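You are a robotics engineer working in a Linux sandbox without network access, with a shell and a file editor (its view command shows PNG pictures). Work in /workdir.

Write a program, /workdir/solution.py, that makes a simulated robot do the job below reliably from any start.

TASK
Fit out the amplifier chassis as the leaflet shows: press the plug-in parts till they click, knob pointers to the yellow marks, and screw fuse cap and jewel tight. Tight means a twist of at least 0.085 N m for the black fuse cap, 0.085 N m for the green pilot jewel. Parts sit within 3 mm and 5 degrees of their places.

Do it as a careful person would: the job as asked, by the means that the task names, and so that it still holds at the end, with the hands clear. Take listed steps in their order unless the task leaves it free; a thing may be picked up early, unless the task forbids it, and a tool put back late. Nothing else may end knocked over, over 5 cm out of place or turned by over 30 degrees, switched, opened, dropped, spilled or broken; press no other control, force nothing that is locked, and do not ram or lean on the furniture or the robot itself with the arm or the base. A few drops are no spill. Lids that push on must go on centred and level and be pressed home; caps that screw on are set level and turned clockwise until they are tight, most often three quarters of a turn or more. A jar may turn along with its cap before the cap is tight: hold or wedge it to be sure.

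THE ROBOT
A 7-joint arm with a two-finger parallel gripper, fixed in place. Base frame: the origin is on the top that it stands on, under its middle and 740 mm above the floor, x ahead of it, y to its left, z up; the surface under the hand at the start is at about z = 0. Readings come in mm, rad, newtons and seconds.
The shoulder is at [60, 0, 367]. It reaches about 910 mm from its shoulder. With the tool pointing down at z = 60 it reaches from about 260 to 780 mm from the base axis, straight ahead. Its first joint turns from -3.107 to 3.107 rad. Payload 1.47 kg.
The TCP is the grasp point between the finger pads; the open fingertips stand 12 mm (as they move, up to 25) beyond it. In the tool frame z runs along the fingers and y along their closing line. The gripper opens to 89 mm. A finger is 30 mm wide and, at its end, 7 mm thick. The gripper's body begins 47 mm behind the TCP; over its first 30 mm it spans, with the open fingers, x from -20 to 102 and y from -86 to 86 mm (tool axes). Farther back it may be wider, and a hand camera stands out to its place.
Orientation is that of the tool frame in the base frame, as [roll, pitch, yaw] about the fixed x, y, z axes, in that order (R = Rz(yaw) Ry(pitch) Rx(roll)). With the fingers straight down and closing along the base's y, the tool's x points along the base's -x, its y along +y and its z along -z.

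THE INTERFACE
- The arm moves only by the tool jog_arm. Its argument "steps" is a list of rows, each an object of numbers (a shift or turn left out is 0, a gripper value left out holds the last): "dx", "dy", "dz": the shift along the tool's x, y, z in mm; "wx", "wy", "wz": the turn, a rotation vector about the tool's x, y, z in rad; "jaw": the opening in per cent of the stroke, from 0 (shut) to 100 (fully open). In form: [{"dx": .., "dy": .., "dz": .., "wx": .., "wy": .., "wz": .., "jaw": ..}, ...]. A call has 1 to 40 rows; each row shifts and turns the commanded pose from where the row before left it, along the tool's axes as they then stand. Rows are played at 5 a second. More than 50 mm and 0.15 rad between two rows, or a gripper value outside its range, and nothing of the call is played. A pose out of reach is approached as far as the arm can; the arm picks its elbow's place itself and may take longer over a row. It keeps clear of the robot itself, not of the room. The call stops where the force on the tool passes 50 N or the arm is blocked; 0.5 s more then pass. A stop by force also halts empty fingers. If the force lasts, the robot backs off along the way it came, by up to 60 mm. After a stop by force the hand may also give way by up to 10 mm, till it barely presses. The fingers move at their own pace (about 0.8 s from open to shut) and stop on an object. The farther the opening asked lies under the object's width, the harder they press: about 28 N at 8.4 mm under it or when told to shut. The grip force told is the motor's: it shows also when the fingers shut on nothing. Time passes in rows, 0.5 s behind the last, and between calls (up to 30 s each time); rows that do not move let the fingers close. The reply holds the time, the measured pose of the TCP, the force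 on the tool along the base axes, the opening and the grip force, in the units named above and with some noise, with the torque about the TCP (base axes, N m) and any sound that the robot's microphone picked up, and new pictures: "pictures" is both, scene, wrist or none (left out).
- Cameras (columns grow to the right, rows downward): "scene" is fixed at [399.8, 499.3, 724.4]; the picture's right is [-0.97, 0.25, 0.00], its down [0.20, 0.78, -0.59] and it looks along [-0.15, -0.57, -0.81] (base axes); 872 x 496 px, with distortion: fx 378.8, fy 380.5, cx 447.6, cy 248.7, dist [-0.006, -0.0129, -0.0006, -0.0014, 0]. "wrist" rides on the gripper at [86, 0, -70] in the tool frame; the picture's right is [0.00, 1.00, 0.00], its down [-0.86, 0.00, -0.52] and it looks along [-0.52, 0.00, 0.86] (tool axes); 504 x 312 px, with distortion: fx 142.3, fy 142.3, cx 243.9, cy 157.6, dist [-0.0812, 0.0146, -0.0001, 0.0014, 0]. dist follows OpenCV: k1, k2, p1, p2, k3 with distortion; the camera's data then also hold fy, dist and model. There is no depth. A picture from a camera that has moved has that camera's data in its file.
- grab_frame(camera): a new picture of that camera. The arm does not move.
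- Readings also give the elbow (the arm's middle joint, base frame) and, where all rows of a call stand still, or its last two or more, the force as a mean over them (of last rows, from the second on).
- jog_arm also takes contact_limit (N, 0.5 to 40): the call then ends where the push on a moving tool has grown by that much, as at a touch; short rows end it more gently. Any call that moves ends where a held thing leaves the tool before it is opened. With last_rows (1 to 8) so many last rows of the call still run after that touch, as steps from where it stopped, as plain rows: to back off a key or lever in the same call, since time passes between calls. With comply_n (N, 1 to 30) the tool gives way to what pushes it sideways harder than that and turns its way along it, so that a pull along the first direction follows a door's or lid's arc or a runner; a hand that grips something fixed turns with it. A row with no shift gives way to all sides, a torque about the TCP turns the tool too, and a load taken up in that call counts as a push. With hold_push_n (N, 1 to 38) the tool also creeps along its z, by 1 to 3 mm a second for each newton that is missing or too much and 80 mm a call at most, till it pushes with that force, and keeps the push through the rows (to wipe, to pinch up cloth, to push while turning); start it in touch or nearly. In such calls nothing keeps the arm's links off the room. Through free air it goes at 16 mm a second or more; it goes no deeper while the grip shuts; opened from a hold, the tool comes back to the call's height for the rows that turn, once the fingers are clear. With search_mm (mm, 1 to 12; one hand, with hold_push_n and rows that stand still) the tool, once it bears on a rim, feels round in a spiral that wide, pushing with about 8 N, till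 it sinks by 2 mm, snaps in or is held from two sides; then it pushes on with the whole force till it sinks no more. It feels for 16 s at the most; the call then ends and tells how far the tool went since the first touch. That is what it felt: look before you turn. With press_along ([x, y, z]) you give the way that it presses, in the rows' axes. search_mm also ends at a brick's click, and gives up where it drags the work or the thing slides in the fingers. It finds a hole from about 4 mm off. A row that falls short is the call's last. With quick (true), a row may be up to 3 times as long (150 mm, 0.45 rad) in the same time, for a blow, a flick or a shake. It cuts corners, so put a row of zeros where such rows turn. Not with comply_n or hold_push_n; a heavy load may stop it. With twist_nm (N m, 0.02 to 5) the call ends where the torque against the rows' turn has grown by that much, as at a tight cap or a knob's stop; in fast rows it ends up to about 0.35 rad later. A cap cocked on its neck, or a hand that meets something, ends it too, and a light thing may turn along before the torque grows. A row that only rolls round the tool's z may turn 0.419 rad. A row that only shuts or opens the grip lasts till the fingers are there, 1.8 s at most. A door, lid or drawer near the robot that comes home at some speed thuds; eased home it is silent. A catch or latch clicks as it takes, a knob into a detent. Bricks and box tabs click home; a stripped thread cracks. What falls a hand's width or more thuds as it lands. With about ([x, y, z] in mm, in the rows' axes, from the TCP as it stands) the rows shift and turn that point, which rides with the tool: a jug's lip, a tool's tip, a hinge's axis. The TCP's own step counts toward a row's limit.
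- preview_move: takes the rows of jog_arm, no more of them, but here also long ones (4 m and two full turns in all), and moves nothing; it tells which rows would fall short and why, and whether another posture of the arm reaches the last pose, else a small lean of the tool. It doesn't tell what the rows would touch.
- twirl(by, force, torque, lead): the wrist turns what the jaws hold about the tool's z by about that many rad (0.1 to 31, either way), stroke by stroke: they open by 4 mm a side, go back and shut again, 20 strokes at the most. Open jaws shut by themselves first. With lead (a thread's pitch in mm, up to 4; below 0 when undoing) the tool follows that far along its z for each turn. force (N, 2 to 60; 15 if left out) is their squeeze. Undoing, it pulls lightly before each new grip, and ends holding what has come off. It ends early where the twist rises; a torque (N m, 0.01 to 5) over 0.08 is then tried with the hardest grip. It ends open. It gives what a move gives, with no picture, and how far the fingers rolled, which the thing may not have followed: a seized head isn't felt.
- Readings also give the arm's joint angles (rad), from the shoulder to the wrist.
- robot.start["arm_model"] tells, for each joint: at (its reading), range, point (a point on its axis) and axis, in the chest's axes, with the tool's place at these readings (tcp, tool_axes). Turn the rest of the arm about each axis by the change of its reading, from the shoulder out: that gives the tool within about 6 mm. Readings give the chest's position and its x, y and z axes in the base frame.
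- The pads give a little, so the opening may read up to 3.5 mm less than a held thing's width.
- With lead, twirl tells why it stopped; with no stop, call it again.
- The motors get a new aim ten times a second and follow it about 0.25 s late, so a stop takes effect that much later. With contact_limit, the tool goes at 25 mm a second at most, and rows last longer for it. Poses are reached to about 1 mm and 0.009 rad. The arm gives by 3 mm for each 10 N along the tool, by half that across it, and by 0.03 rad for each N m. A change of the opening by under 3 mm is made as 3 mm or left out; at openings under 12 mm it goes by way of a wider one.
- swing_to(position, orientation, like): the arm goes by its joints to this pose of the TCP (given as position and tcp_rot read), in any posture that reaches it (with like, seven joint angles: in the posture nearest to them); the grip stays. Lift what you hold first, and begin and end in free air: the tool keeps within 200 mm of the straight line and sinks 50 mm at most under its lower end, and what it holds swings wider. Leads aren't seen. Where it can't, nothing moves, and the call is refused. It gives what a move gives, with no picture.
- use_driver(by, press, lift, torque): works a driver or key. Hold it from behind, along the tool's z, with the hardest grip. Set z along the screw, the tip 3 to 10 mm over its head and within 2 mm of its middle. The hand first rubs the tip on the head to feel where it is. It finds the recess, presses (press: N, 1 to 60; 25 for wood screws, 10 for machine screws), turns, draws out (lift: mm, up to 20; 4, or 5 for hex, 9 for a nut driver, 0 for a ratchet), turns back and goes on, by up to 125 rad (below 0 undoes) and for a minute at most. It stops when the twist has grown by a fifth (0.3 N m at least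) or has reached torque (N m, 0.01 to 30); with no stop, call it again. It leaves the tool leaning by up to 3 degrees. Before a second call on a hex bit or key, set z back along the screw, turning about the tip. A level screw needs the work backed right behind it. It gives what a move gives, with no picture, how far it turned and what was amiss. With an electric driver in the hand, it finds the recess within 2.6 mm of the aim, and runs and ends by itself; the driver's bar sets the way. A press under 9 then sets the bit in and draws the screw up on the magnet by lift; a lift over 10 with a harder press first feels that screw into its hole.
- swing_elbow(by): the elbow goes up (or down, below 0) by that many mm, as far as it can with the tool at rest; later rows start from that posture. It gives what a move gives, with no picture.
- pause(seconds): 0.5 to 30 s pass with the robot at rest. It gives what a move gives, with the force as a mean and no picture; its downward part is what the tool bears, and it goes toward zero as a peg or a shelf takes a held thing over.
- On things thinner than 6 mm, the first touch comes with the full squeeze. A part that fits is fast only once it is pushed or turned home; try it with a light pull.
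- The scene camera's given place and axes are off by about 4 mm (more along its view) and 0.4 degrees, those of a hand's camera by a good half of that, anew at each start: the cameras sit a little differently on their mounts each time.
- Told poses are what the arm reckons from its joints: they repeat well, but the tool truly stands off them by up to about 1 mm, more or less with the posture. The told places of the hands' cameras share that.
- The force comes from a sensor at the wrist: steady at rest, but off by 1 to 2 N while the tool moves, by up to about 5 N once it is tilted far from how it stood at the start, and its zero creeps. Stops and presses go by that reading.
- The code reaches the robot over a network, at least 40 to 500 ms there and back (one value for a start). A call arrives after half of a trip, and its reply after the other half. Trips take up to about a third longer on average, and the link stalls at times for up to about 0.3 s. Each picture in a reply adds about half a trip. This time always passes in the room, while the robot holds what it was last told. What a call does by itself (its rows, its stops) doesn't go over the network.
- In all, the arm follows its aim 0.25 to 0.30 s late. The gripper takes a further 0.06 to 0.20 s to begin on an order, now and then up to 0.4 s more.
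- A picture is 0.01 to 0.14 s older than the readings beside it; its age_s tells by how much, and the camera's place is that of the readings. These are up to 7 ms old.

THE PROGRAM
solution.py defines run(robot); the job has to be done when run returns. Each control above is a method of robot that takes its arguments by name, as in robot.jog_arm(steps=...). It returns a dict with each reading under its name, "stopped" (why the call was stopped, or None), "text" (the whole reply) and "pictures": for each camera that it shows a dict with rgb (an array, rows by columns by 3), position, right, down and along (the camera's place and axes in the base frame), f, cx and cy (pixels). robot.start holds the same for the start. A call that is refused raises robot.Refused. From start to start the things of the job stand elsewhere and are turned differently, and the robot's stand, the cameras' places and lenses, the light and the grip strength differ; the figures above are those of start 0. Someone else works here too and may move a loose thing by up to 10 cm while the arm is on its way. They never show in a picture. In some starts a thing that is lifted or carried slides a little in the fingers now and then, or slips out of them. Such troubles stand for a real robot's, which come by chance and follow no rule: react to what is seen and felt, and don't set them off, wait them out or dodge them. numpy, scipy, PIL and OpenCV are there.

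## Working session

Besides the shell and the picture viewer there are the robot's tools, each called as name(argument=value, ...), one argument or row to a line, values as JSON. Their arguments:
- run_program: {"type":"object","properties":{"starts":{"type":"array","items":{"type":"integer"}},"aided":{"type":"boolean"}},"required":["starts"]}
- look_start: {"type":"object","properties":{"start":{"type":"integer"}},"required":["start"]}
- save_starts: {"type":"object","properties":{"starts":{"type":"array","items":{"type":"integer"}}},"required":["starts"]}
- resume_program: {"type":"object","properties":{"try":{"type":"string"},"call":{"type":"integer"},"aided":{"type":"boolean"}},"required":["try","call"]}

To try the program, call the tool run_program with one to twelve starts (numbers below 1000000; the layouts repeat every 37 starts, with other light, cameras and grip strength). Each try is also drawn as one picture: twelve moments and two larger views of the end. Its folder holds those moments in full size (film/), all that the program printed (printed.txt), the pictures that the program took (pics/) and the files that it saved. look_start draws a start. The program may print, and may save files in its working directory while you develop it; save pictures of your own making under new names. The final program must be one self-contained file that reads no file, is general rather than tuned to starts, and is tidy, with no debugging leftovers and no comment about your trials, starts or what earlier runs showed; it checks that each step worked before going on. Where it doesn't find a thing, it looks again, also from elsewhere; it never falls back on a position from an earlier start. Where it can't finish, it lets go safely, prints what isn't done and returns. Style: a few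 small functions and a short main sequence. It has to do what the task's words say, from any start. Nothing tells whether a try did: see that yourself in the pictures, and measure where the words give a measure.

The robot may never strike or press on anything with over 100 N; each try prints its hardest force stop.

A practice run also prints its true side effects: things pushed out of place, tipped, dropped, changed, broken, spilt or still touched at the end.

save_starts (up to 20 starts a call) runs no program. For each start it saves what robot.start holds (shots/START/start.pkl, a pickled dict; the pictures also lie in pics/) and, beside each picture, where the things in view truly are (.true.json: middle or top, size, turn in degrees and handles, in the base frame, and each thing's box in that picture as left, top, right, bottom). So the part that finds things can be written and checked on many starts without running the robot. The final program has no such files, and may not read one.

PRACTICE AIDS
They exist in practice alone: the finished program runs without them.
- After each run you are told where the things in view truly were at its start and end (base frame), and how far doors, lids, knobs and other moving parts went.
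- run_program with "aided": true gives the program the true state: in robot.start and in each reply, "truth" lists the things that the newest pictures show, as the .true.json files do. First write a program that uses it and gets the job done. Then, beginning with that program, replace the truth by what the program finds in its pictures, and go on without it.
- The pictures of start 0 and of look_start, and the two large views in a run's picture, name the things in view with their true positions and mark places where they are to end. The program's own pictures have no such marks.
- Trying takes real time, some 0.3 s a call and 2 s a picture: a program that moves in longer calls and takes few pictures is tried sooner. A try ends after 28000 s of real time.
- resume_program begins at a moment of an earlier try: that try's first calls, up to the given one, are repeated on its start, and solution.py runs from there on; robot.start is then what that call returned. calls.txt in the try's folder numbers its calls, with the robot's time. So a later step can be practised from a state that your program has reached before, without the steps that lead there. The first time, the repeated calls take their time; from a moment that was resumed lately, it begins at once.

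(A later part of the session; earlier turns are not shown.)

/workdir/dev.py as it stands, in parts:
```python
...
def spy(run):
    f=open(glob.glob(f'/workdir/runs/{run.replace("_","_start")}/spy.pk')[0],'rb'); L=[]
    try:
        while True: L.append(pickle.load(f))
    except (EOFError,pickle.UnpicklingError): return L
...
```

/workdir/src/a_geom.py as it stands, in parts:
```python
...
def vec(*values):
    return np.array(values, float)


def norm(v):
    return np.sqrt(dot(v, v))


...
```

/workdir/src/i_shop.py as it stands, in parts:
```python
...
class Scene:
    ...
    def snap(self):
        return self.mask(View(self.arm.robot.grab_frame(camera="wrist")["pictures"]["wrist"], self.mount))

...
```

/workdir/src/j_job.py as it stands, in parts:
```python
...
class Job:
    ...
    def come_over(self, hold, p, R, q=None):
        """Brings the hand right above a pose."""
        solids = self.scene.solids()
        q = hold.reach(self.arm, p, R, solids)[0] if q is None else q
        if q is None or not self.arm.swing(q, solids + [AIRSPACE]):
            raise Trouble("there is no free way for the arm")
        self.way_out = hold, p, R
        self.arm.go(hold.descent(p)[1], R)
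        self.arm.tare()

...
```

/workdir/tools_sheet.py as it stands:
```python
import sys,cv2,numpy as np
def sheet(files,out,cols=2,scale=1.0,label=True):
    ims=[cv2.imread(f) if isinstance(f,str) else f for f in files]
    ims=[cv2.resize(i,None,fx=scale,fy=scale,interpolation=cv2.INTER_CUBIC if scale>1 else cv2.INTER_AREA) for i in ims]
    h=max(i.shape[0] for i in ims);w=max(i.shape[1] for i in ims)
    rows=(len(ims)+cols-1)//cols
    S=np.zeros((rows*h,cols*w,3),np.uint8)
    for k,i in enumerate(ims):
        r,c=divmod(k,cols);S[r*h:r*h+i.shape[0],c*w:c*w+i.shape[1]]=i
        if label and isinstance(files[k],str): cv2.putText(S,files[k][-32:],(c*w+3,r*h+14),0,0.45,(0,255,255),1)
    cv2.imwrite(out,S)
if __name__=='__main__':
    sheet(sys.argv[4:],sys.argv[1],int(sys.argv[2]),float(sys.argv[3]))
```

run_program(
  starts=[123,124,125,126,127,128,129,130,131,132,133,146],
  aided=true,
)

```text
start 123: the program ran to its end; ended at 1164 s after 503 calls; force stops 0; side effects: none; picture: runs/033_start123/film.png
truly, at the start (base frame, mm): amplifier chassis middle [272.0, 167.0, 51.0], turned -87.0 degrees; blue filter capacitor middle [333.0, -95.0, 49.0], turned 162.0 degrees; blue filter capacitor middle [311.0, -267.0, 15.0], turned 2.0 degrees; white cartridge fuse middle [197.0, -73.0, 21.0], turned -90.0 degrees; black-based output valve middle [382.0, -73.0, 53.0], turned -90.0 degrees; black-based output valve middle [382.0, -130.0, 53.0], turned -90.0 degrees; brown-based rectifier valve middle [382.0, -187.0, 56.0], turned -90.0 degrees; preamp valve middle [465.0, 476.0, 11.0], turned -116.0 degrees; screening can middle [396.0, 621.0, 14.0], turned 37.0 degrees; preamp valve middle [318.0, 490.0, 41.0], turned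 -90.0 degrees; screening can middle [388.0, 460.0, 32.0], turned -138.0 degrees; preamp valve middle [318.0, 433.0, 41.0], turned -90.0 degrees; screening can middle [398.0, 366.0, 14.0], turned 86.0 degrees; cream pointer knob middle [257.0, 547.0, 28.0], turned -55.0 degrees; cream pointer knob middle [250.0, 417.0, 28.0], turned 115.0 degrees; cream pointer knob middle [152.0, 625.0, 10.0], turned -49.0 degrees
truly, at the end (base frame, mm): amplifier chassis middle [272.0, 167.0, 51.0], turned -87.0 degrees; blue filter capacitor middle [64.0, 593.0, 15.0], turned -90.0 degrees; blue filter capacitor middle [311.0, -267.0, 15.0], turned 2.0 degrees; white cartridge fuse middle [428.0, 24.0, 16.0], turned 49.0 degrees; black-based output valve middle [382.0, -73.0, 53.0], turned -90.0 degrees; black-based output valve middle [382.0, -130.0, 53.0], turned -90.0 degrees; brown-based rectifier valve middle [222.0, 452.0, 68.0], turned 94.0 degrees; preamp valve middle [465.0, 476.0, 11.0], turned -116.0 degrees; preamp valve middle [318.0, 490.0, 41.0], turned -90.0 degrees; preamp valve middle [318.0, 433.0, 41.0], turned -90.0 degrees; screening can middle [398.0, 366.0, 14.0], turned 86.0 degrees; cream pointer knob middle [257.0, 547.0, 28.0], turned -55.0 degrees; cream pointer knob middle [250.0, 417.0, 28.0], turned 115.0 degrees; cream pointer knob middle [152.0, 625.0, 10.0], turned -49.0 degrees; cream pointer knob middle [128.0, 503.0, 10.0], turned 29.0 degrees; red link plug middle [433.0, -279.0, 12.0], turned -35.0 degrees

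start 124: the program ran to its end; ended at 697 s after 369 calls; force stops 0; side effects: none; picture: runs/033_start124/film.png
truly, at the start (base frame, mm): amplifier chassis middle [248.0, 128.0, 51.0], turned -90.0 degrees; blue filter capacitor middle [410.0, -64.0, 31.0], turned 7.0 degrees; blue filter capacitor middle [349.0, -292.0, 31.0], turned 106.0 degrees; black-based output valve middle [382.0, -123.0, 53.0], turned -90.0 degrees; black-based output valve middle [382.0, -180.0, 53.0], turned -90.0 degrees; brown-based rectifier valve middle [382.0, -237.0, 56.0], turned -90.0 degrees; preamp valve middle [320.0, 558.0, 11.0], turned 35.0 degrees; screening can middle [391.0, 597.0, 14.0], turned -68.0 degrees; preamp valve middle [318.0, 438.0, 41.0], turned -90.0 degrees; screening can middle [400.0, 435.0, 32.0], turned 145.0 degrees; preamp valve middle [319.0, 381.0, 41.0], turned -90.0 degrees; screening can middle [387.0, 361.0, 32.0], turned -100.0 degrees; cream pointer knob middle [257.0, 495.0, 28.0], turned -55.0 degrees; cream pointer knob middle [258.0, 381.0, 28.0], turned -110.0 degrees; cream pointer knob middle [123.0, 496.0, 10.0], turned -143.0 degrees; cream pointer knob middle [124.0, 412.0, 10.0], turned 145.0 degrees
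truly, at the end (base frame, mm): amplifier chassis middle [248.0, 128.0, 51.0], turned -90.0 degrees; blue filter capacitor middle [236.0, 595.0, 15.0], turned -90.0 degrees; white cartridge fuse middle [292.0, 457.0, 21.0], turned -91.0 degrees; black-based output valve middle [382.0, -123.0, 53.0], turned -90.0 degrees; black-based output valve middle [382.0, -180.0, 53.0], turned -90.0 degrees; preamp valve middle [320.0, 558.0, 11.0], turned 35.0 degrees; screening can middle [51.0, 379.0, 32.0], turned 7.0 degrees; preamp valve middle [318.0, 438.0, 41.0], turned -90.0 degrees; screening can middle [74.0, 430.0, 32.0], turned 105.0 degrees; preamp valve middle [319.0, 381.0, 41.0], turned -90.0 degrees; screening can middle [387.0, 361.0, 32.0], turned -100.0 degrees; cream pointer knob middle [257.0, 495.0, 28.0], turned -55.0 degrees; cream pointer knob middle [258.0, 381.0, 28.0], turned -110.0 degrees; cream pointer knob middle [123.0, 496.0, 10.0], turned -143.0 degrees; cream pointer knob middle [124.0, 412.0, 10.0], turned 145.0 degrees; red link plug middle [105.0, 545.0, 12.0], turned 92.0 degrees

start 125: the program ran to its end; ended at 772 s after 405 calls; force stops 0; side effects: none; picture: runs/033_start125/film.png
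truly, at the start (base frame, mm): amplifier chassis middle [354.0, -28.0, 51.0], turned -135.0 degrees; blue filter capacitor middle [227.0, -230.0, 49.0], turned -129.0 degrees; blue filter capacitor middle [20.0, -349.0, 31.0], turned 66.0 degrees; black-based output valve middle [254.0, -286.0, 53.0], turned -135.0 degrees; black-based output valve middle [214.0, -327.0, 53.0], turned -135.0 degrees; brown-based rectifier valve middle [81.0, -437.0, 18.0], turned -36.0 degrees; preamp valve middle [699.0, 209.0, 10.0], turned 46.0 degrees; screening can middle [719.0, 74.0, 14.0], turned -32.0 degrees; preamp valve middle [607.0, 157.0, 41.0], turned -135.0 degrees; screening can middle [615.0, 65.0, 32.0], turned 74.0 degrees; screening can middle [595.0, 25.0, 14.0], turned 43.0 degrees; cream pointer knob middle [604.0, 240.0, 28.0], turned -100.0 degrees; cream pointer knob middle [492.0, 185.0, 28.0], turned 30.0 degrees; cream pointer knob middle [477.0, 295.0, 10.0], turned -166.0 degrees; cream pointer knob middle [443.0, 233.0, 10.0], turned 150.0 degrees; red link plug middle [165.0, -198.0, 24.0], turned -135.0 degrees
truly, at the end (base frame, mm): amplifier chassis middle [354.0, -28.0, 51.0], turned -135.0 degrees; blue filter capacitor middle [227.0, -230.0, 49.0], turned -128.0 degrees; blue filter capacitor middle [20.0, -349.0, 31.0], turned 66.0 degrees; white cartridge fuse middle [321.0, -243.0, 3.0], turned 89.0 degrees; black-based output valve middle [254.0, -286.0, 53.0], turned -135.0 degrees; black-based output valve middle [213.0, -327.0, 53.0], turned -135.0 degrees; brown-based rectifier valve middle [511.0, 232.0, 68.0], turned 128.0 degrees; preamp valve middle [699.0, 209.0, 10.0], turned 46.0 degrees; screening can middle [719.0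, 74.0, 14.0], turned -32.0 degrees; preamp valve middle [607.0, 157.0, 41.0], turned -135.0 degrees; screening can middle [93.0, -511.0, 32.0], turned -79.0 degrees; preamp valve middle [520.0, 98.0, 10.0], turned -155.0 degrees; screening can middle [595.0, 25.0, 14.0], turned 43.0 degrees; cream pointer knob middle [604.0, 240.0, 28.0], turned -100.0 degrees; cream pointer knob middle [492.0, 185.0, 28.0], turned 30.0 degrees; cream pointer knob middle [477.0, 295.0, 10.0], turned -166.0 degrees

start 126: the program ran to its end; ended at 1111 s after 481 calls; force stops 0; side effects: none; picture: runs/033_start126/film.png
truly, at the start (base frame, mm): amplifier chassis middle [270.0, 180.0, 51.0], turned -90.0 degrees; blue filter capacitor middle [308.0, -31.0, 45.0], turned -53.0 degrees; blue filter capacitor middle [284.0, -147.0, 49.0], turned 20.0 degrees; black-based output valve middle [382.0, -73.0, 53.0], turned -90.0 degrees; black-based output valve middle [382.0, -130.0, 53.0], turned -90.0 degrees; brown-based rectifier valve middle [415.0, -289.0, 18.0], turned -29.0 degrees; preamp valve middle [444.0, 517.0, 11.0], turned 160.0 degrees; screening can middle [335.0, 674.0, 14.0], turned 133.0 degrees; preamp valve middle [320.0, 490.0, 41.0], turned -86.0 degrees; screening can middle [384.0, 494.0, 50.0], turned -86.0 degrees; preamp valve middle [324.0, 433.0, 41.0], turned -86.0 degrees; screening can middle [370.0, 412.0, 32.0], turned 67.0 degrees; cream pointer knob middle [256.0, 543.0, 28.0], turned -51.0 degrees; cream pointer knob middle [254.0, 437.0, 28.0], turned -167.0 degrees; cream pointer knob middle [111.0, 524.0, 10.0], turned 14.0 degrees; cream pointer knob middle [158.0, 581.0, 10.0], turned 38.0 degrees
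truly, at the end (base frame, mm): amplifier chassis middle [270.0, 180.0, 51.0], turned -90.0 degrees; blue filter capacitor middle [308.0, -31.0, 45.0], turned -53.0 degrees; white cartridge fuse middle [152.0, 637.0, 3.0], turned -32.0 degrees; black-based output valve middle [197.0, -295.0, 16.0], turned 60.0 degrees; black-based output valve middle [382.0, -130.0, 53.0], turned -90.0 degrees; brown-based rectifier valve middle [382.0, 539.0, 68.0], turned 116.0 degrees; preamp valve middle [444.0, 517.0, 11.0], turned 160.0 degrees; screening can middle [335.0, 674.0, 14.0], turned 133.0 degrees; preamp valve middle [320.0, 490.0, 41.0], turned -86.0 degrees; screening can middle [141.0, 435.0, 32.0], turned -164.0 degrees; preamp valve middle [324.0, 433.0, 41.0], turned -86.0 degrees; cream pointer knob middle [256.0, 543.0, 28.0], turned -51.0 degrees; cream pointer knob middle [254.0, 437.0, 28.0], turned -167.0 degrees; cream pointer knob middle [111.0, 524.0, 10.0], turned 14.0 degrees; cream pointer knob middle [158.0, 581.0, 10.0], turned 38.0 degrees; red link plug middle [460.0, -271.0, 12.0], turned -32.0 degrees

start 127: the program ran to its end; ended at 873 s after 413 calls; force stops 0; side effects: none; picture: runs/033_start127/film.png
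truly, at the start (base frame, mm): amplifier chassis middle [270.0, 180.0, 51.0], turned -90.0 degrees; blue filter capacitor middle [306.0, -30.0, 45.0], turned 27.0 degrees; blue filter capacitor middle [343.0, -261.0, 31.0], turned -41.0 degrees; white cartridge fuse middle [197.0, -73.0, 21.0], turned -90.0 degrees; black-based output valve middle [382.0, -73.0, 53.0], turned -90.0 degrees; black-based output valve middle [382.0, -130.0, 53.0], turned -90.0 degrees; brown-based rectifier valve middle [419.0, -274.0, 18.0], turned -78.0 degrees; preamp valve middle [319.0, 601.0, 11.0], turned 147.0 degrees; screening can middle [485.0, 533.0, 14.0], turned -162.0 degrees; preamp valve middle [318.0, 490.0, 41.0], turned -90.0 degrees; screening can middle [364.0, 497.0, 32.0], turned 123.0 degrees; preamp valve middle [342.0, 386.0, 11.0], turned 164.0 degrees; screening can middle [408.0, 383.0, 24.0], turned -53.0 degrees; cream pointer knob middle [257.0, 547.0, 28.0], turned -55.0 degrees; cream pointer knob middle [257.0, 433.0, 28.0], turned -110.0 degrees; cream pointer knob middle [151.0, 509.0, 10.0], turned -156.0 degrees
truly, at the end (base frame, mm): amplifier chassis middle [270.0, 180.0, 51.0], turned -90.0 degrees; blue filter capacitor middle [229.0, -328.0, 15.0], turned -30.0 degrees; black-based output valve middle [382.0, -73.0, 53.0], turned -90.0 degrees; black-based output valve middle [382.0, -130.0, 53.0], turned -90.0 degrees; preamp valve middle [319.0, 601.0, 11.0], turned 147.0 degrees; screening can middle [485.0, 533.0, 14.0], turned -162.0 degrees; preamp valve middle [318.0, 490.0, 41.0], turned -91.0 degrees; screening can middle [212.0, -102.0, 50.0], turned -74.0 degrees; preamp valve middle [342.0, 386.0, 11.0], turned 164.0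 degrees; screening can middle [407.0, 383.0, 24.0], turned -57.0 degrees; cream pointer knob middle [257.0, 547.0, 28.0], turned -55.0 degrees; cream pointer knob middle [257.0, 433.0, 28.0], turned -110.0 degrees; cream pointer knob middle [151.0, 509.0, 10.0], turned -156.0 degrees; cream pointer knob middle [126.0, 430.0, 10.0], turned 114.0 degrees; red link plug middle [145.0, 381.0, 12.0], turned 57.0 degrees; green pilot jewel middle [413.0, 253.0, 12.0], turned -119.0 degrees

start 128: the program ran to its end; ended at 817 s after 438 calls; force stops 0; side effects: none; picture: runs/033_start128/film.png
truly, at the start (base frame, mm): amplifier chassis middle [270.0, 180.0, 51.0], turned -90.0 degrees; blue filter capacitor middle [406.0, -17.0, 31.0], turned 89.0 degrees; blue filter capacitor middle [409.0, -180.0, 49.0], turned -132.0 degrees; black-based output valve middle [382.0, -73.0, 53.0], turned -90.0 degrees; black-based output valve middle [382.0, -130.0, 53.0], turned -90.0 degrees; brown-based rectifier valve middle [260.0, -289.0, 18.0], turned 91.0 degrees; preamp valve middle [318.0, 547.0, 41.0], turned -90.0 degrees; screening can middle [334.0, 620.0, 14.0], turned 106.0 degrees; preamp valve middle [318.0, 490.0, 41.0], turned -90.0 degrees; screening can middle [396.0, 494.0, 32.0], turned 124.0 degrees; preamp valve middle [318.0, 386.0, 10.0], turned -111.0 degrees; screening can middle [372.0, 432.0, 32.0], turned 104.0 degrees; cream pointer knob middle [257.0, 547.0, 28.0], turned -55.0 degrees; cream pointer knob middle [257.0, 433.0, 28.0], turned -110.0 degrees; cream pointer knob middle [170.0, 509.0, 28.0], turned 35.0 degrees; cream pointer knob middle [129.0, 450.0, 10.0], turned -20.0 degrees
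truly, at the end (base frame, mm): amplifier chassis middle [270.0, 180.0, 51.0], turned -90.0 degrees; blue filter capacitor middle [406.0, -17.0, 31.0], turned 89.0 degrees; white cartridge fuse middle [225.0, 340.0, 55.0], turned 89.0 degrees; black-based output valve middle [381.0, -73.0, 53.0], turned -90.0 degrees; black-based output valve middle [382.0, -130.0, 53.0], turned -90.0 degrees; brown-based rectifier valve middle [184.0, 132.0, 102.0], turned 22.0 degrees; preamp valve middle [318.0, 547.0, 41.0], turned -90.0 degrees; screening can middle [101.0, 341.0, 32.0], turned 134.0 degrees; preamp valve middle [318.0, 490.0, 41.0], turned -90.0 degrees; screening can middle [277.0, 503.0, 50.0], turned 164.0 degrees; preamp valve middle [318.0, 386.0, 10.0], turned -111.0 degrees; screening can middle [372.0, 432.0, 32.0], turned 104.0 degrees; cream pointer knob middle [257.0, 547.0, 28.0], turned -55.0 degrees; cream pointer knob middle [257.0, 433.0, 28.0], turned -110.0 degrees; cream pointer knob middle [170.0, 509.0, 28.0], turned 35.0 degrees; cream pointer knob middle [129.0, 450.0, 10.0], turned -20.0 degrees

start 129: the program ran to its end; ended at 285 s after 167 calls; force stops 0; side effects: none; picture: runs/033_start129/film.png
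truly, at the start (base frame, mm): amplifier chassis middle [259.0, 79.0, 51.0], turned -93.0 degrees; blue filter capacitor middle [329.0, -193.0, 49.0], turned 42.0 degrees; blue filter capacitor middle [355.0, -365.0, 31.0], turned 130.0 degrees; white cartridge fuse middle [197.0, -173.0, 21.0], turned -90.0 degrees; black-based output valve middle [382.0, -173.0, 53.0], turned -90.0 degrees; black-based output valve middle [382.0, -230.0, 53.0], turned -90.0 degrees; brown-based rectifier valve middle [253.0, -381.0, 18.0], turned -170.0 degrees; preamp valve middle [441.0, 489.0, 11.0], turned 111.0 degrees; screening can middle [382.0, 503.0, 14.0], turned 99.0 degrees; preamp valve middle [318.0, 390.0, 41.0], turned -90.0 degrees; screening can middle [400.0, 390.0, 32.0], turned 116.0 degrees; preamp valve middle [318.0, 333.0, 41.0], turned -90.0 degrees; screening can middle [384.0, 324.0, 32.0], turned 14.0 degrees; cream pointer knob middle [257.0, 447.0, 28.0], turned -55.0 degrees; cream pointer knob middle [185.0, 293.0, 12.0], turned -24.0 degrees; cream pointer knob middle [117.0, 369.0, 10.0], turned -139.0 degrees
truly, at the end (base frame, mm): amplifier chassis middle [259.0, 79.0, 51.0], turned -93.0 degrees; blue filter capacitor middle [329.0, -193.0, 49.0], turned 42.0 degrees; blue filter capacitor middle [355.0, -365.0, 31.0], turned 130.0 degrees; white cartridge fuse middle [197.0, -173.0, 21.0], turned -90.0 degrees; black-based output valve middle [382.0, -173.0, 53.0], turned -90.0 degrees; black-based output valve middle [382.0, -230.0, 53.0], turned -90.0 degrees; brown-based rectifier valve middle [66.0, -369.0, 50.0], turned 8.0 degrees; preamp valve middle [441.0, 489.0, 11.0], turned 111.0 degrees; screening can middle [382.0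, 503.0, 14.0], turned 99.0 degrees; preamp valve middle [318.0, 390.0, 41.0], turned -90.0 degrees; screening can middle [400.0, 390.0, 32.0], turned 116.0 degrees; preamp valve middle [318.0, 333.0, 41.0], turned -90.0 degrees; screening can middle [384.0, 324.0, 32.0], turned 14.0 degrees; cream pointer knob middle [257.0, 447.0, 28.0], turned -55.0 degrees; cream pointer knob middle [185.0, 293.0, 12.0], turned -24.0 degrees; cream pointer knob middle [117.0, 369.0, 10.0], turned -139.0 degrees

start 130: the program ran to its end; ended at 1142 s after 512 calls; force stops 0; side effects: none; picture: runs/033_start130/film.png
truly, at the start (base frame, mm): amplifier chassis middle [318.0, 68.0, 51.0], turned -91.0 degrees; blue filter capacitor middle [318.0, -173.0, 49.0], turned -90.0 degrees; blue filter capacitor middle [331.0, -368.0, 31.0], turned -180.0 degrees; white cartridge fuse middle [197.0, -173.0, 21.0], turned -90.0 degrees; black-based output valve middle [382.0, -173.0, 53.0], turned -90.0 degrees; black-based output valve middle [382.0, -230.0, 53.0], turned -90.0 degrees; brown-based rectifier valve middle [267.0, -385.0, 18.0], turned -70.0 degrees; preamp valve middle [458.0, 447.0, 11.0], turned -26.0 degrees; screening can middle [405.0, 570.0, 14.0], turned -138.0 degrees; preamp valve middle [317.0, 396.0, 41.0], turned -78.0 degrees; screening can middle [380.0, 409.0, 50.0], turned -78.0 degrees; preamp valve middle [318.0, 291.0, 11.0], turned 4.0 degrees; screening can middle [392.0, 353.0, 50.0], turned -78.0 degrees; cream pointer knob middle [246.0, 439.0, 28.0], turned -43.0 degrees; cream pointer knob middle [289.0, 348.0, 28.0], turned -8.0 degrees; cream pointer knob middle [163.0, 449.0, 28.0], turned 59.0 degrees
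truly, at the end (base frame, mm): amplifier chassis middle [318.0, 68.0, 51.0], turned -91.0 degrees; blue filter capacitor middle [411.0, -448.0, 15.0], turned 120.0 degrees; blue filter capacitor middle [331.0, -368.0, 31.0], turned -180.0 degrees; white cartridge fuse middle [303.0, 575.0, 3.0], turned -149.0 degrees; black-based output valve middle [382.0, -173.0, 53.0], turned -90.0 degrees; black-based output valve middle [191.0, 629.0, 16.0], turned -31.0 degrees; brown-based rectifier valve middle [206.0, -438.0, 50.0], turned -158.0 degrees; preamp valve middle [458.0, 447.0, 11.0], turned -26.0 degrees; screening can middle [405.0, 570.0, 14.0], turned -138.0 degrees; preamp valve middle [317.0, 396.0, 41.0], turned -78.0 degrees; screening can middle [440.0, -365.0, 32.0], turned -24.0 degrees; preamp valve middle [318.0, 291.0, 11.0], turned 4.0 degrees; screening can middle [281.0, 207.0, 84.0], turned -15.0 degrees; cream pointer knob middle [246.0, 439.0, 28.0], turned -43.0 degrees; cream pointer knob middle [289.0, 348.0, 28.0], turned -8.0 degrees; cream pointer knob middle [163.0, 449.0, 28.0], turned 59.0 degrees

start 131: the program ran to its end; ended at 950 s after 498 calls; force stops 0; side effects: none; picture: runs/033_start131/film.png
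truly, at the start (base frame, mm): amplifier chassis middle [323.0, 123.0, 51.0], turned -87.0 degrees; blue filter capacitor middle [317.0, -152.0, 49.0], turned -124.0 degrees; blue filter capacitor middle [271.0, -305.0, 31.0], turned -113.0 degrees; white cartridge fuse middle [197.0, -123.0, 21.0], turned -90.0 degrees; black-based output valve middle [382.0, -123.0, 53.0], turned -90.0 degrees; black-based output valve middle [382.0, -180.0, 53.0], turned -90.0 degrees; brown-based rectifier valve middle [407.0, -324.0, 18.0], turned -77.0 degrees; preamp valve middle [335.0, 560.0, 11.0], turned -120.0 degrees; screening can middle [438.0, 550.0, 14.0], turned -57.0 degrees; preamp valve middle [318.0, 440.0, 41.0], turned -90.0 degrees; screening can middle [382.0, 440.0, 50.0], turned -90.0 degrees; preamp valve middle [318.0, 383.0, 41.0], turned -90.0 degrees; screening can middle [415.0, 336.0, 14.0], turned -94.0 degrees; cream pointer knob middle [257.0, 497.0, 28.0], turned -55.0 degrees; cream pointer knob middle [263.0, 403.0, 28.0], turned 119.0 degrees; cream pointer knob middle [133.0, 416.0, 10.0], turned 115.0 degrees
truly, at the end (base frame, mm): amplifier chassis middle [323.0, 123.0, 51.0], turned -87.0 degrees; blue filter capacitor middle [249.0, 603.0, 15.0], turned 118.0 degrees; blue filter capacitor middle [271.0, -305.0, 31.0], turned -113.0 degrees; white cartridge fuse middle [366.0, -409.0, 3.0], turned -60.0 degrees; black-based output valve middle [382.0, -123.0, 53.0], turned -90.0 degrees; black-based output valve middle [142.0, 629.0, 16.0], turned 60.0 degrees; brown-based rectifier valve middle [257.0, -191.0, 68.0], turned -70.0 degrees; preamp valve middle [335.0, 560.0, 11.0], turned -120.0 degrees; screening can middle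 [450.0, 422.0, 32.0], turned 72.0 degrees; preamp valve middle [318.0, 440.0, 41.0], turned -90.0 degrees; screening can middle [115.0, 366.0, 32.0], turned 78.0 degrees; preamp valve middle [318.0, 383.0, 41.0], turned -90.0 degrees; screening can middle [415.0, 336.0, 14.0], turned -94.0 degrees; cream pointer knob middle [257.0, 497.0, 28.0], turned -55.0 degrees; cream pointer knob middle [263.0, 403.0, 28.0], turned 119.0 degrees; cream pointer knob middle [133.0, 416.0, 10.0], turned 115.0 degrees

start 132: the program ran to its end; ended at 740 s after 351 calls; force stops 0; side effects: none; picture: runs/033_start132/film.png
truly, at the start (base frame, mm): amplifier chassis middle [276.0, 214.0, 51.0], turned -88.0 degrees; blue filter capacitor middle [331.0, -69.0, 49.0], turned 86.0 degrees; blue filter capacitor middle [394.0, -193.0, 31.0], turned -6.0 degrees; white cartridge fuse middle [197.0, -23.0, 21.0], turned -90.0 degrees; black-based output valve middle [382.0, -23.0, 53.0], turned -90.0 degrees; black-based output valve middle [382.0, -80.0, 53.0], turned -90.0 degrees; brown-based rectifier valve middle [296.0, -251.0, 18.0], turned -90.0 degrees; preamp valve middle [393.0, 648.0, 10.0], turned 74.0 degrees; screening can middle [513.0, 630.0, 14.0], turned -170.0 degrees; preamp valve middle [318.0, 540.0, 41.0], turned -90.0 degrees; screening can middle [382.0, 540.0, 50.0], turned -90.0 degrees; preamp valve middle [318.0, 483.0, 41.0], turned -90.0 degrees; screening can middle [430.0, 416.0, 14.0], turned -68.0 degrees; cream pointer knob middle [257.0, 597.0, 28.0], turned -55.0 degrees; cream pointer knob middle [185.0, 459.0, 28.0], turned -146.0 degrees; cream pointer knob middle [119.0, 524.0, 12.0], turned -10.0 degrees
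truly, at the end (base frame, mm): amplifier chassis middle [276.0, 214.0, 51.0], turned -88.0 degrees; blue filter capacitor middle [199.0, -310.0, 15.0], turned -30.0 degrees; blue filter capacitor middle [394.0, -193.0, 31.0], turned -6.0 degrees; black-based output valve middle [381.0, -23.0, 53.0], turned -90.0 degrees; black-based output valve middle [147.0, -273.0, 16.0], turned -31.0 degrees; brown-based rectifier valve middle [283.0, -279.0, 50.0], turned 38.0 degrees; preamp valve middle [393.0, 648.0, 10.0], turned 74.0 degrees; screening can middle [513.0, 630.0, 14.0], turned -170.0 degrees; preamp valve middle [318.0, 540.0, 41.0], turned -90.0 degrees; screening can middle [144.0, 559.0, 14.0], turned 172.0 degrees; preamp valve middle [318.0, 483.0, 41.0], turned -90.0 degrees; screening can middle [430.0, 416.0, 14.0], turned -68.0 degrees; cream pointer knob middle [257.0, 597.0, 28.0], turned -55.0 degrees; cream pointer knob middle [185.0, 459.0, 28.0], turned -146.0 degrees; cream pointer knob middle [139.0, 520.0, 12.0], turned -12.0 degrees; cream pointer knob middle [164.0, 645.0, 10.0], turned -152.0 degrees

start 133: the program ran to its end; ended at 716 s after 390 calls; force stops 0; side effects: none; picture: runs/033_start133/film.png
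truly, at the start (base frame, mm): amplifier chassis middle [264.0, 226.0, 51.0], turned -89.0 degrees; blue filter capacitor middle [345.0, -25.0, 49.0], turned -54.0 degrees; blue filter capacitor middle [396.0, -228.0, 31.0], turned 73.0 degrees; white cartridge fuse middle [197.0, -23.0, 21.0], turned -90.0 degrees; black-based output valve middle [408.0, 36.0, 16.0], turned -158.0 degrees; black-based output valve middle [382.0, -80.0, 53.0], turned -90.0 degrees; brown-based rectifier valve middle [304.0, -241.0, 18.0], turned -143.0 degrees; preamp valve middle [452.0, 580.0, 11.0], turned -15.0 degrees; screening can middle [443.0, 661.0, 14.0], turned 159.0 degrees; preamp valve middle [347.0, 434.0, 29.0], turned -93.0 degrees; screening can middle [345.0, 533.0, 32.0], turned 143.0 degrees; preamp valve middle [318.0, 483.0, 41.0], turned -90.0 degrees; screening can middle [411.0, 371.0, 14.0], turned 88.0 degrees; cream pointer knob middle [257.0, 597.0, 28.0], turned -55.0 degrees; cream pointer knob middle [257.0, 483.0, 28.0], turned -110.0 degrees; cream pointer knob middle [145.0, 625.0, 10.0], turned -89.0 degrees
truly, at the end (base frame, mm): amplifier chassis middle [264.0, 226.0, 51.0], turned -89.0 degrees; blue filter capacitor middle [345.0, -25.0, 49.0], turned -54.0 degrees; blue filter capacitor middle [396.0, -228.0, 31.0], turned 73.0 degrees; white cartridge fuse middle [462.0, 506.0, 3.0], turned -179.0 degrees; black-based output valve middle [408.0, 36.0, 16.0], turned -158.0 degrees; black-based output valve middle [382.0, -80.0, 53.0], turned -90.0 degrees; brown-based rectifier valve middle [323.0, -222.0, 50.0], turned -90.0 degrees; preamp valve middle [452.0, 580.0, 11.0], turned -15.0 degrees; screening can middle [443.0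, 661.0, 14.0], turned 159.0 degrees; preamp valve middle [347.0, 434.0, 29.0], turned -93.0 degrees; screening can middle [345.0, 533.0, 32.0], turned 143.0 degrees; preamp valve middle [318.0, 483.0, 41.0], turned -90.0 degrees; screening can middle [411.0, 371.0, 14.0], turned 88.0 degrees; cream pointer knob middle [257.0, 597.0, 28.0], turned -55.0 degrees; cream pointer knob middle [257.0, 483.0, 28.0], turned -110.0 degrees; cream pointer knob middle [145.0, 625.0, 10.0], turned -89.0 degrees

start 146: the program ran to its end; ended at 1066 s after 482 calls; force stops 0; side effects: none; picture: runs/033_start146/film.png
truly, at the start (base frame, mm): amplifier chassis middle [237.0, 71.0, 51.0], turned -86.0 degrees; blue filter capacitor middle [240.0, -234.0, 49.0], turned -169.0 degrees; blue filter capacitor middle [300.0, -363.0, 31.0], turned -51.0 degrees; black-based output valve middle [332.0, -173.0, 53.0], turned -90.0 degrees; black-based output valve middle [332.0, -230.0, 53.0], turned -90.0 degrees; brown-based rectifier valve middle [332.0, -287.0, 56.0], turned -90.0 degrees; preamp valve middle [407.0, 498.0, 11.0], turned -22.0 degrees; screening can middle [440.0, 449.0, 14.0], turned -167.0 degrees; preamp valve middle [268.0, 390.0, 41.0], turned -90.0 degrees; screening can middle [332.0, 390.0, 50.0], turned -90.0 degrees; preamp valve middle [268.0, 333.0, 41.0], turned -90.0 degrees; screening can middle [312.0, 339.0, 32.0], turned 133.0 degrees; cream pointer knob middle [207.0, 447.0, 28.0], turned -55.0 degrees; cream pointer knob middle [70.0, 288.0, 10.0], turned -159.0 degrees; cream pointer knob middle [89.0, 428.0, 10.0], turned -43.0 degrees; cream pointer knob middle [48.0, 382.0, 12.0], turned -125.0 degrees
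truly, at the end (base frame, mm): amplifier chassis middle [237.0, 71.0, 51.0], turned -86.0 degrees; blue filter capacitor middle [336.0, -382.0, 15.0], turned 90.0 degrees; black-based output valve middle [332.0, -173.0, 53.0], turned -90.0 degrees; black-based output valve middle [332.0, -230.0, 53.0], turned -90.0 degrees; brown-based rectifier valve middle [84.0, 496.0, 50.0], turned 169.0 degrees; preamp valve middle [407.0, 498.0, 11.0], turned -22.0 degrees; screening can middle [440.0, 449.0, 14.0], turned -167.0 degrees; preamp valve middle [268.0, 390.0, 41.0], turned -90.0 degrees; screening can middle [99.0, 534.0, 32.0], turned 49.0 degrees; preamp valve middle [268.0, 333.0, 41.0], turned -90.0 degrees; screening can middle [323.0, 404.0, 50.0], turned -72.0 degrees; cream pointer knob middle [207.0, 447.0, 28.0], turned -55.0 degrees; cream pointer knob middle [70.0, 288.0, 10.0], turned -159.0 degrees; cream pointer knob middle [89.0, 428.0, 10.0], turned -43.0 degrees; cream pointer knob middle [48.0, 382.0, 12.0], turned -125.0 degrees; red link plug middle [394.0, 279.0, 12.0], turned 5.0 degrees
```

```bash
cd /workdir; export OMP_NUM_THREADS=1 OPENBLAS_NUM_THREADS=1; for d in runs/033_*; do echo "${d:14}: $(grep -c placed $d/trace.txt) $(grep 'no plan\|!!\|##\|end ' $d/trace.txt | sed 's/there is no free way for the arm/NFW/' | cut -c1-60 | tr '\n' ';')"; done; python3 - <<'E'
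from dev import *
import collections
C=collections.defaultdict(list)
for d in sorted(glob.glob('runs/03[23]_*')):
    L=spy(d[5:].replace('start',''))
    for i,n,g,r in L:
        if n=='placed':
            T=[t for j,n,g,x in L if n=='grab_frame' and j>i for t in x['truth'] if t['name'].endswith(r['kind'])]
            dd=min([norm(vec(*t['centre'])-r['middle']) for t in T]+[99]); C[r['kind'],r['axis'][2]>.9].append(round(dd))
for k,v in sorted(C.items()): print(k,v)
E
```

```text
123: 13 [320] !! NFW;[503] end 18 min, cpu 121 s, rss 264 MB;
124: 9 [369] end 12 min, cpu 88 s, rss 228 MB;
125: 9 [246] no plan screening can True;[344] !! NFW;[354] !! take NFW;[354] !! NFW;[355] !! take NFW;[355] !! NFW;[405] end 13 min, cpu 123 s, rss 238 MB;
126: 13 [481] end 17 min, cpu 112 s, rss 243 MB;
127: 10 [110] !! NFW;[239] no plan screening can True;[413] end 14 min, cpu 98 s, rss 229 MB;
128: 11 [130] ##  stopped in row 7: the held thing left the tool; th;[130] !! the arm stopped in row 7: the held thing left the t;[438] end 14 min, cpu 84 s, rss 232 MB;
129: 2 [113] !! the arm fell short;[116] !! recover the arm fell short;[167] end 5 min, cpu 31 s, rss 241 MB;
130: 15 [512] end 18 min, cpu 137 s, rss 239 MB;
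131: 15 [498] end 16 min, cpu 127 s, rss 238 MB;
132: 8 [88] no plan fuse cap True;[141] no plan screening can True;[207] !! NFW;[351] end 13 min, cpu 105 s, rss 233 MB;
133: 10 [196] no plan screening can True;[203] no plan screening can True;[390] end 12 min, cpu 89 s, rss 229 MB;
146: 13 [482] end 17 min, cpu 128 s, rss 242 MB;
('capacitor', np.False_) [2, 2, 2, 2, 1, 0, 3, 6, 3, 6, 3, 1]
('capacitor', np.True_) [1, 1, 2, 1, 2, 2, 1, 1, 2]
('fuse', np.False_) [3, 2, 1, 1, 3, 1, 1, 2, 1, 0, 5, 1]
('fuse', np.True_) [2, 2, 1, 1, 1, 4, 2, 1, 3, 2]
('fuse cap', np.False_) [99, 99, 99, 99, 99, 99, 99, 99]
('fuse cap', np.True_) [99, 99, 99, 99, 99, 99, 99, 99, 99, 99]
('jewel', np.False_) [99, 99, 99, 99, 99, 99, 99, 99, 99, 99, 99, 99, 99, 99]
('jewel', np.True_) [99, 99, 99, 99, 99, 99, 99, 99, 99, 99, 99, 99]
('knob', np.False_) [5, 2, 4, 6, 5, 4, 4]
('knob', np.True_) [1, 6, 1, 1, 1, 2, 2]
('link plug', np.False_) [99, 99, 99, 99, 99, 99, 99, 99, 99, 9, 99, 99, 99, 99, 99, 99, 99]
('link plug', np.True_) [99, 99, 99, 99, 99, 99, 99, 99, 99]
('output valve', np.False_) [2, 1, 2, 1, 2, 3, 2, 2]
('output valve', np.True_) [2, 1, 1, 2, 1, 2, 1, 2, 2, 1, 2, 1, 2, 1]
('pilot bulb', np.False_) [99, 99, 99, 99, 99, 99, 99, 99, 99]
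('pilot bulb', np.True_) [99, 99, 99, 99, 99, 99, 99, 99, 99]
('preamp valve', np.False_) [1]
('preamp valve', np.True_) [1, 2, 1, 1, 2, 1]
('rectifier valve', np.True_) [2, 1, 1, 3, 1, 1, 2, 2, 1, 1, 3, 1]
('screening can', np.True_) [1, 1, 2, 2, 2, 3, 1, 1, 1, 3, 2, 1, 2, 2, 2, 2, 2, 2, 3, 3, 43, 1, 1]
```

```bash
cd /workdir; ls; ls -la data | head -50; ls runs | tail -40; df -h . ; free -m; nproc
```

```text
__pycache__
aim.py
base0.py
calls.py
cam0.py
cfg.py
cfg_collect.py
cfg_full.py
data
dev.py
ed.py
endnet.py
ends.py
ev0.py
ev1.py
ev2.py
ev3.py
exp1.py
exp10.py
exp11.py
exp12.py
exp2.py
exp3.py
exp4.py
exp5.py
exp6.py
exp7.py
exp8.py
exp9.py
explib.py
fix1.py
fix2.py
kin0.py
kin1.py
label.py
learn.py
lib0.py
m1.py
m2.py
m3.py
m4.py
m5.py
m6.py
mem.py
mk.sh
moved.py
net.py
old
pack.py
paint.py
pics
pl1.py
pl2.py
pl3.py
pl4.py
pl5.py
pl6.py
pl7.py
prep.py
relabel.py
runs
shots
shots.py
solution.py
spy.py
src
start0
t1.py
t10.py
t11.py
t12.py
t13.py
t14.py
t2.py
t3.py
t4.py
t5.py
t6.py
t7.py
t8.py
t9.py
tl.py
tools_dump.py
tools_sheet.py
tr.sh
v
total 2195920
drwxr-xr-x  2 agent agent     4096 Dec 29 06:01 .
drwxr-xr-x 11 agent agent     4096 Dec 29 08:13 ..
-rw-r--r--  1 agent agent 30264393 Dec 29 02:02 37.pkl
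-rw-r--r--  1 agent agent  4560139 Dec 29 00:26 37_bench.pk
-rw-r--r--  1 agent agent  1956618 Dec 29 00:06 37_ends.pk
-rw-r--r--  1 agent agent     2754 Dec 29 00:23 37_labels.pkl
-rw-r--r--  1 agent agent 28933760 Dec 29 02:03 37_xy.npy
-rw-r--r--  1 agent agent 24597482 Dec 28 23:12 38.pkl
-rw-r--r--  1 agent agent  4559083 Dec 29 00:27 38_bench.pk
-rw-r--r--  1 agent agent  1590560 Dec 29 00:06 38_ends.pk
-rw-r--r--  1 agent agent     2754 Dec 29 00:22 38_labels.pkl
-rw-r--r--  1 agent agent 23272832 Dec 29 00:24 38_xy.npy
-rw-r--r--  1 agent agent 29005117 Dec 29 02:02 39.pkl
-rw-r--r--  1 agent agent  4561707 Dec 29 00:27 39_bench.pk
-rw-r--r--  1 agent agent  2026981 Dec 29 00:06 39_ends.pk
-rw-r--r--  1 agent agent     2754 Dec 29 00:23 39_labels.pkl
-rw-r--r--  1 agent agent 27675776 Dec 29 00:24 39_xy.npy
-rw-r--r--  1 agent agent 27745841 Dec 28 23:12 40.pkl
-rw-r--r--  1 agent agent  4559403 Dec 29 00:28 40_bench.pk
-rw-r--r--  1 agent agent  1822784 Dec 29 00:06 40_ends.pk
-rw-r--r--  1 agent agent     2754 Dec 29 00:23 40_labels.pkl
-rw-r--r--  1 agent agent 26417792 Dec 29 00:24 40_xy.npy
-rw-r--r--  1 agent agent 26486396 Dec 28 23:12 41.pkl
-rw-r--r--  1 agent agent  4561547 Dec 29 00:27 41_bench.pk
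-rw-r--r--  1 agent agent  1506155 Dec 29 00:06 41_ends.pk
-rw-r--r--  1 agent agent     2754 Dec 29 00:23 41_labels.pkl
-rw-r--r--  1 agent agent 25159808 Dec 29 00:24 41_xy.npy
-rw-r--r--  1 agent agent 29004948 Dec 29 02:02 42.pkl
-rw-r--r--  1 agent agent  4562795 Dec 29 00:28 42_bench.pk
-rw-r--r--  1 agent agent  1632833 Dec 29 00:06 42_ends.pk
-rw-r--r--  1 agent agent     2754 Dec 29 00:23 42_labels.pkl
-rw-r--r--  1 agent agent 27675776 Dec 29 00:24 42_xy.npy
-rw-r--r--  1 agent agent 27745672 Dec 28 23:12 43.pkl
-rw-r--r--  1 agent agent  4561899 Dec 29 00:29 43_bench.pk
-rw-r--r--  1 agent agent  1485020 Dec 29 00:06 43_ends.pk
-rw-r--r--  1 agent agent     2754 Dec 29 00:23 43_labels.pkl
-rw-r--r--  1 agent agent 26417792 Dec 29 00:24 43_xy.npy
-rw-r--r--  1 agent agent 27116034 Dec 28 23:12 44.pkl
-rw-r--r--  1 agent agent  4558539 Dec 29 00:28 44_bench.pk
-rw-r--r--  1 agent agent  1703211 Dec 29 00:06 44_ends.pk
-rw-r--r--  1 agent agent     2754 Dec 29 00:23 44_labels.pkl
-rw-r--r--  1 agent agent 25788800 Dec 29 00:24 44_xy.npy
-rw-r--r--  1 agent agent 27745841 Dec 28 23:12 45.pkl
-rw-r--r--  1 agent agent  4561163 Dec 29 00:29 45_bench.pk
-rw-r--r--  1 agent agent  1696124 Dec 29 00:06 45_ends.pk
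-rw-r--r--  1 agent agent     2762 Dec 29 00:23 45_labels.pkl
-rw-r--r--  1 agent agent 26417792 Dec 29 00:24 45_xy.npy
-rw-r--r--  1 agent agent 30264393 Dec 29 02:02 46.pkl
-rw-r--r--  1 agent agent  4562411 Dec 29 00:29 46_bench.pk
030_start24
030_start3
030_start4
030_start5
030_start7
031_start74
031_start75
031_start76
031_start77
031_start78
031_start79
031_start81
031_start82
031_start83
031_start84
031_start85
032_start100
032_start101
032_start102
032_start103
032_start104
032_start105
032_start106
032_start107
032_start108
032_start109
032_start110
032_start111
033_start123
033_start124
033_start125
033_start126
033_start127
033_start128
033_start129
033_start130
033_start131
033_start132
033_start133
033_start146
Filesystem      Size  Used Avail Use% Mounted on
/dev/vda        252G  8.3G   73G  11% /
               total        used        free      shared  buff/cache   available
Mem:            3984         334        3127          13         759        3650
Swap:              0           0           0
2
```

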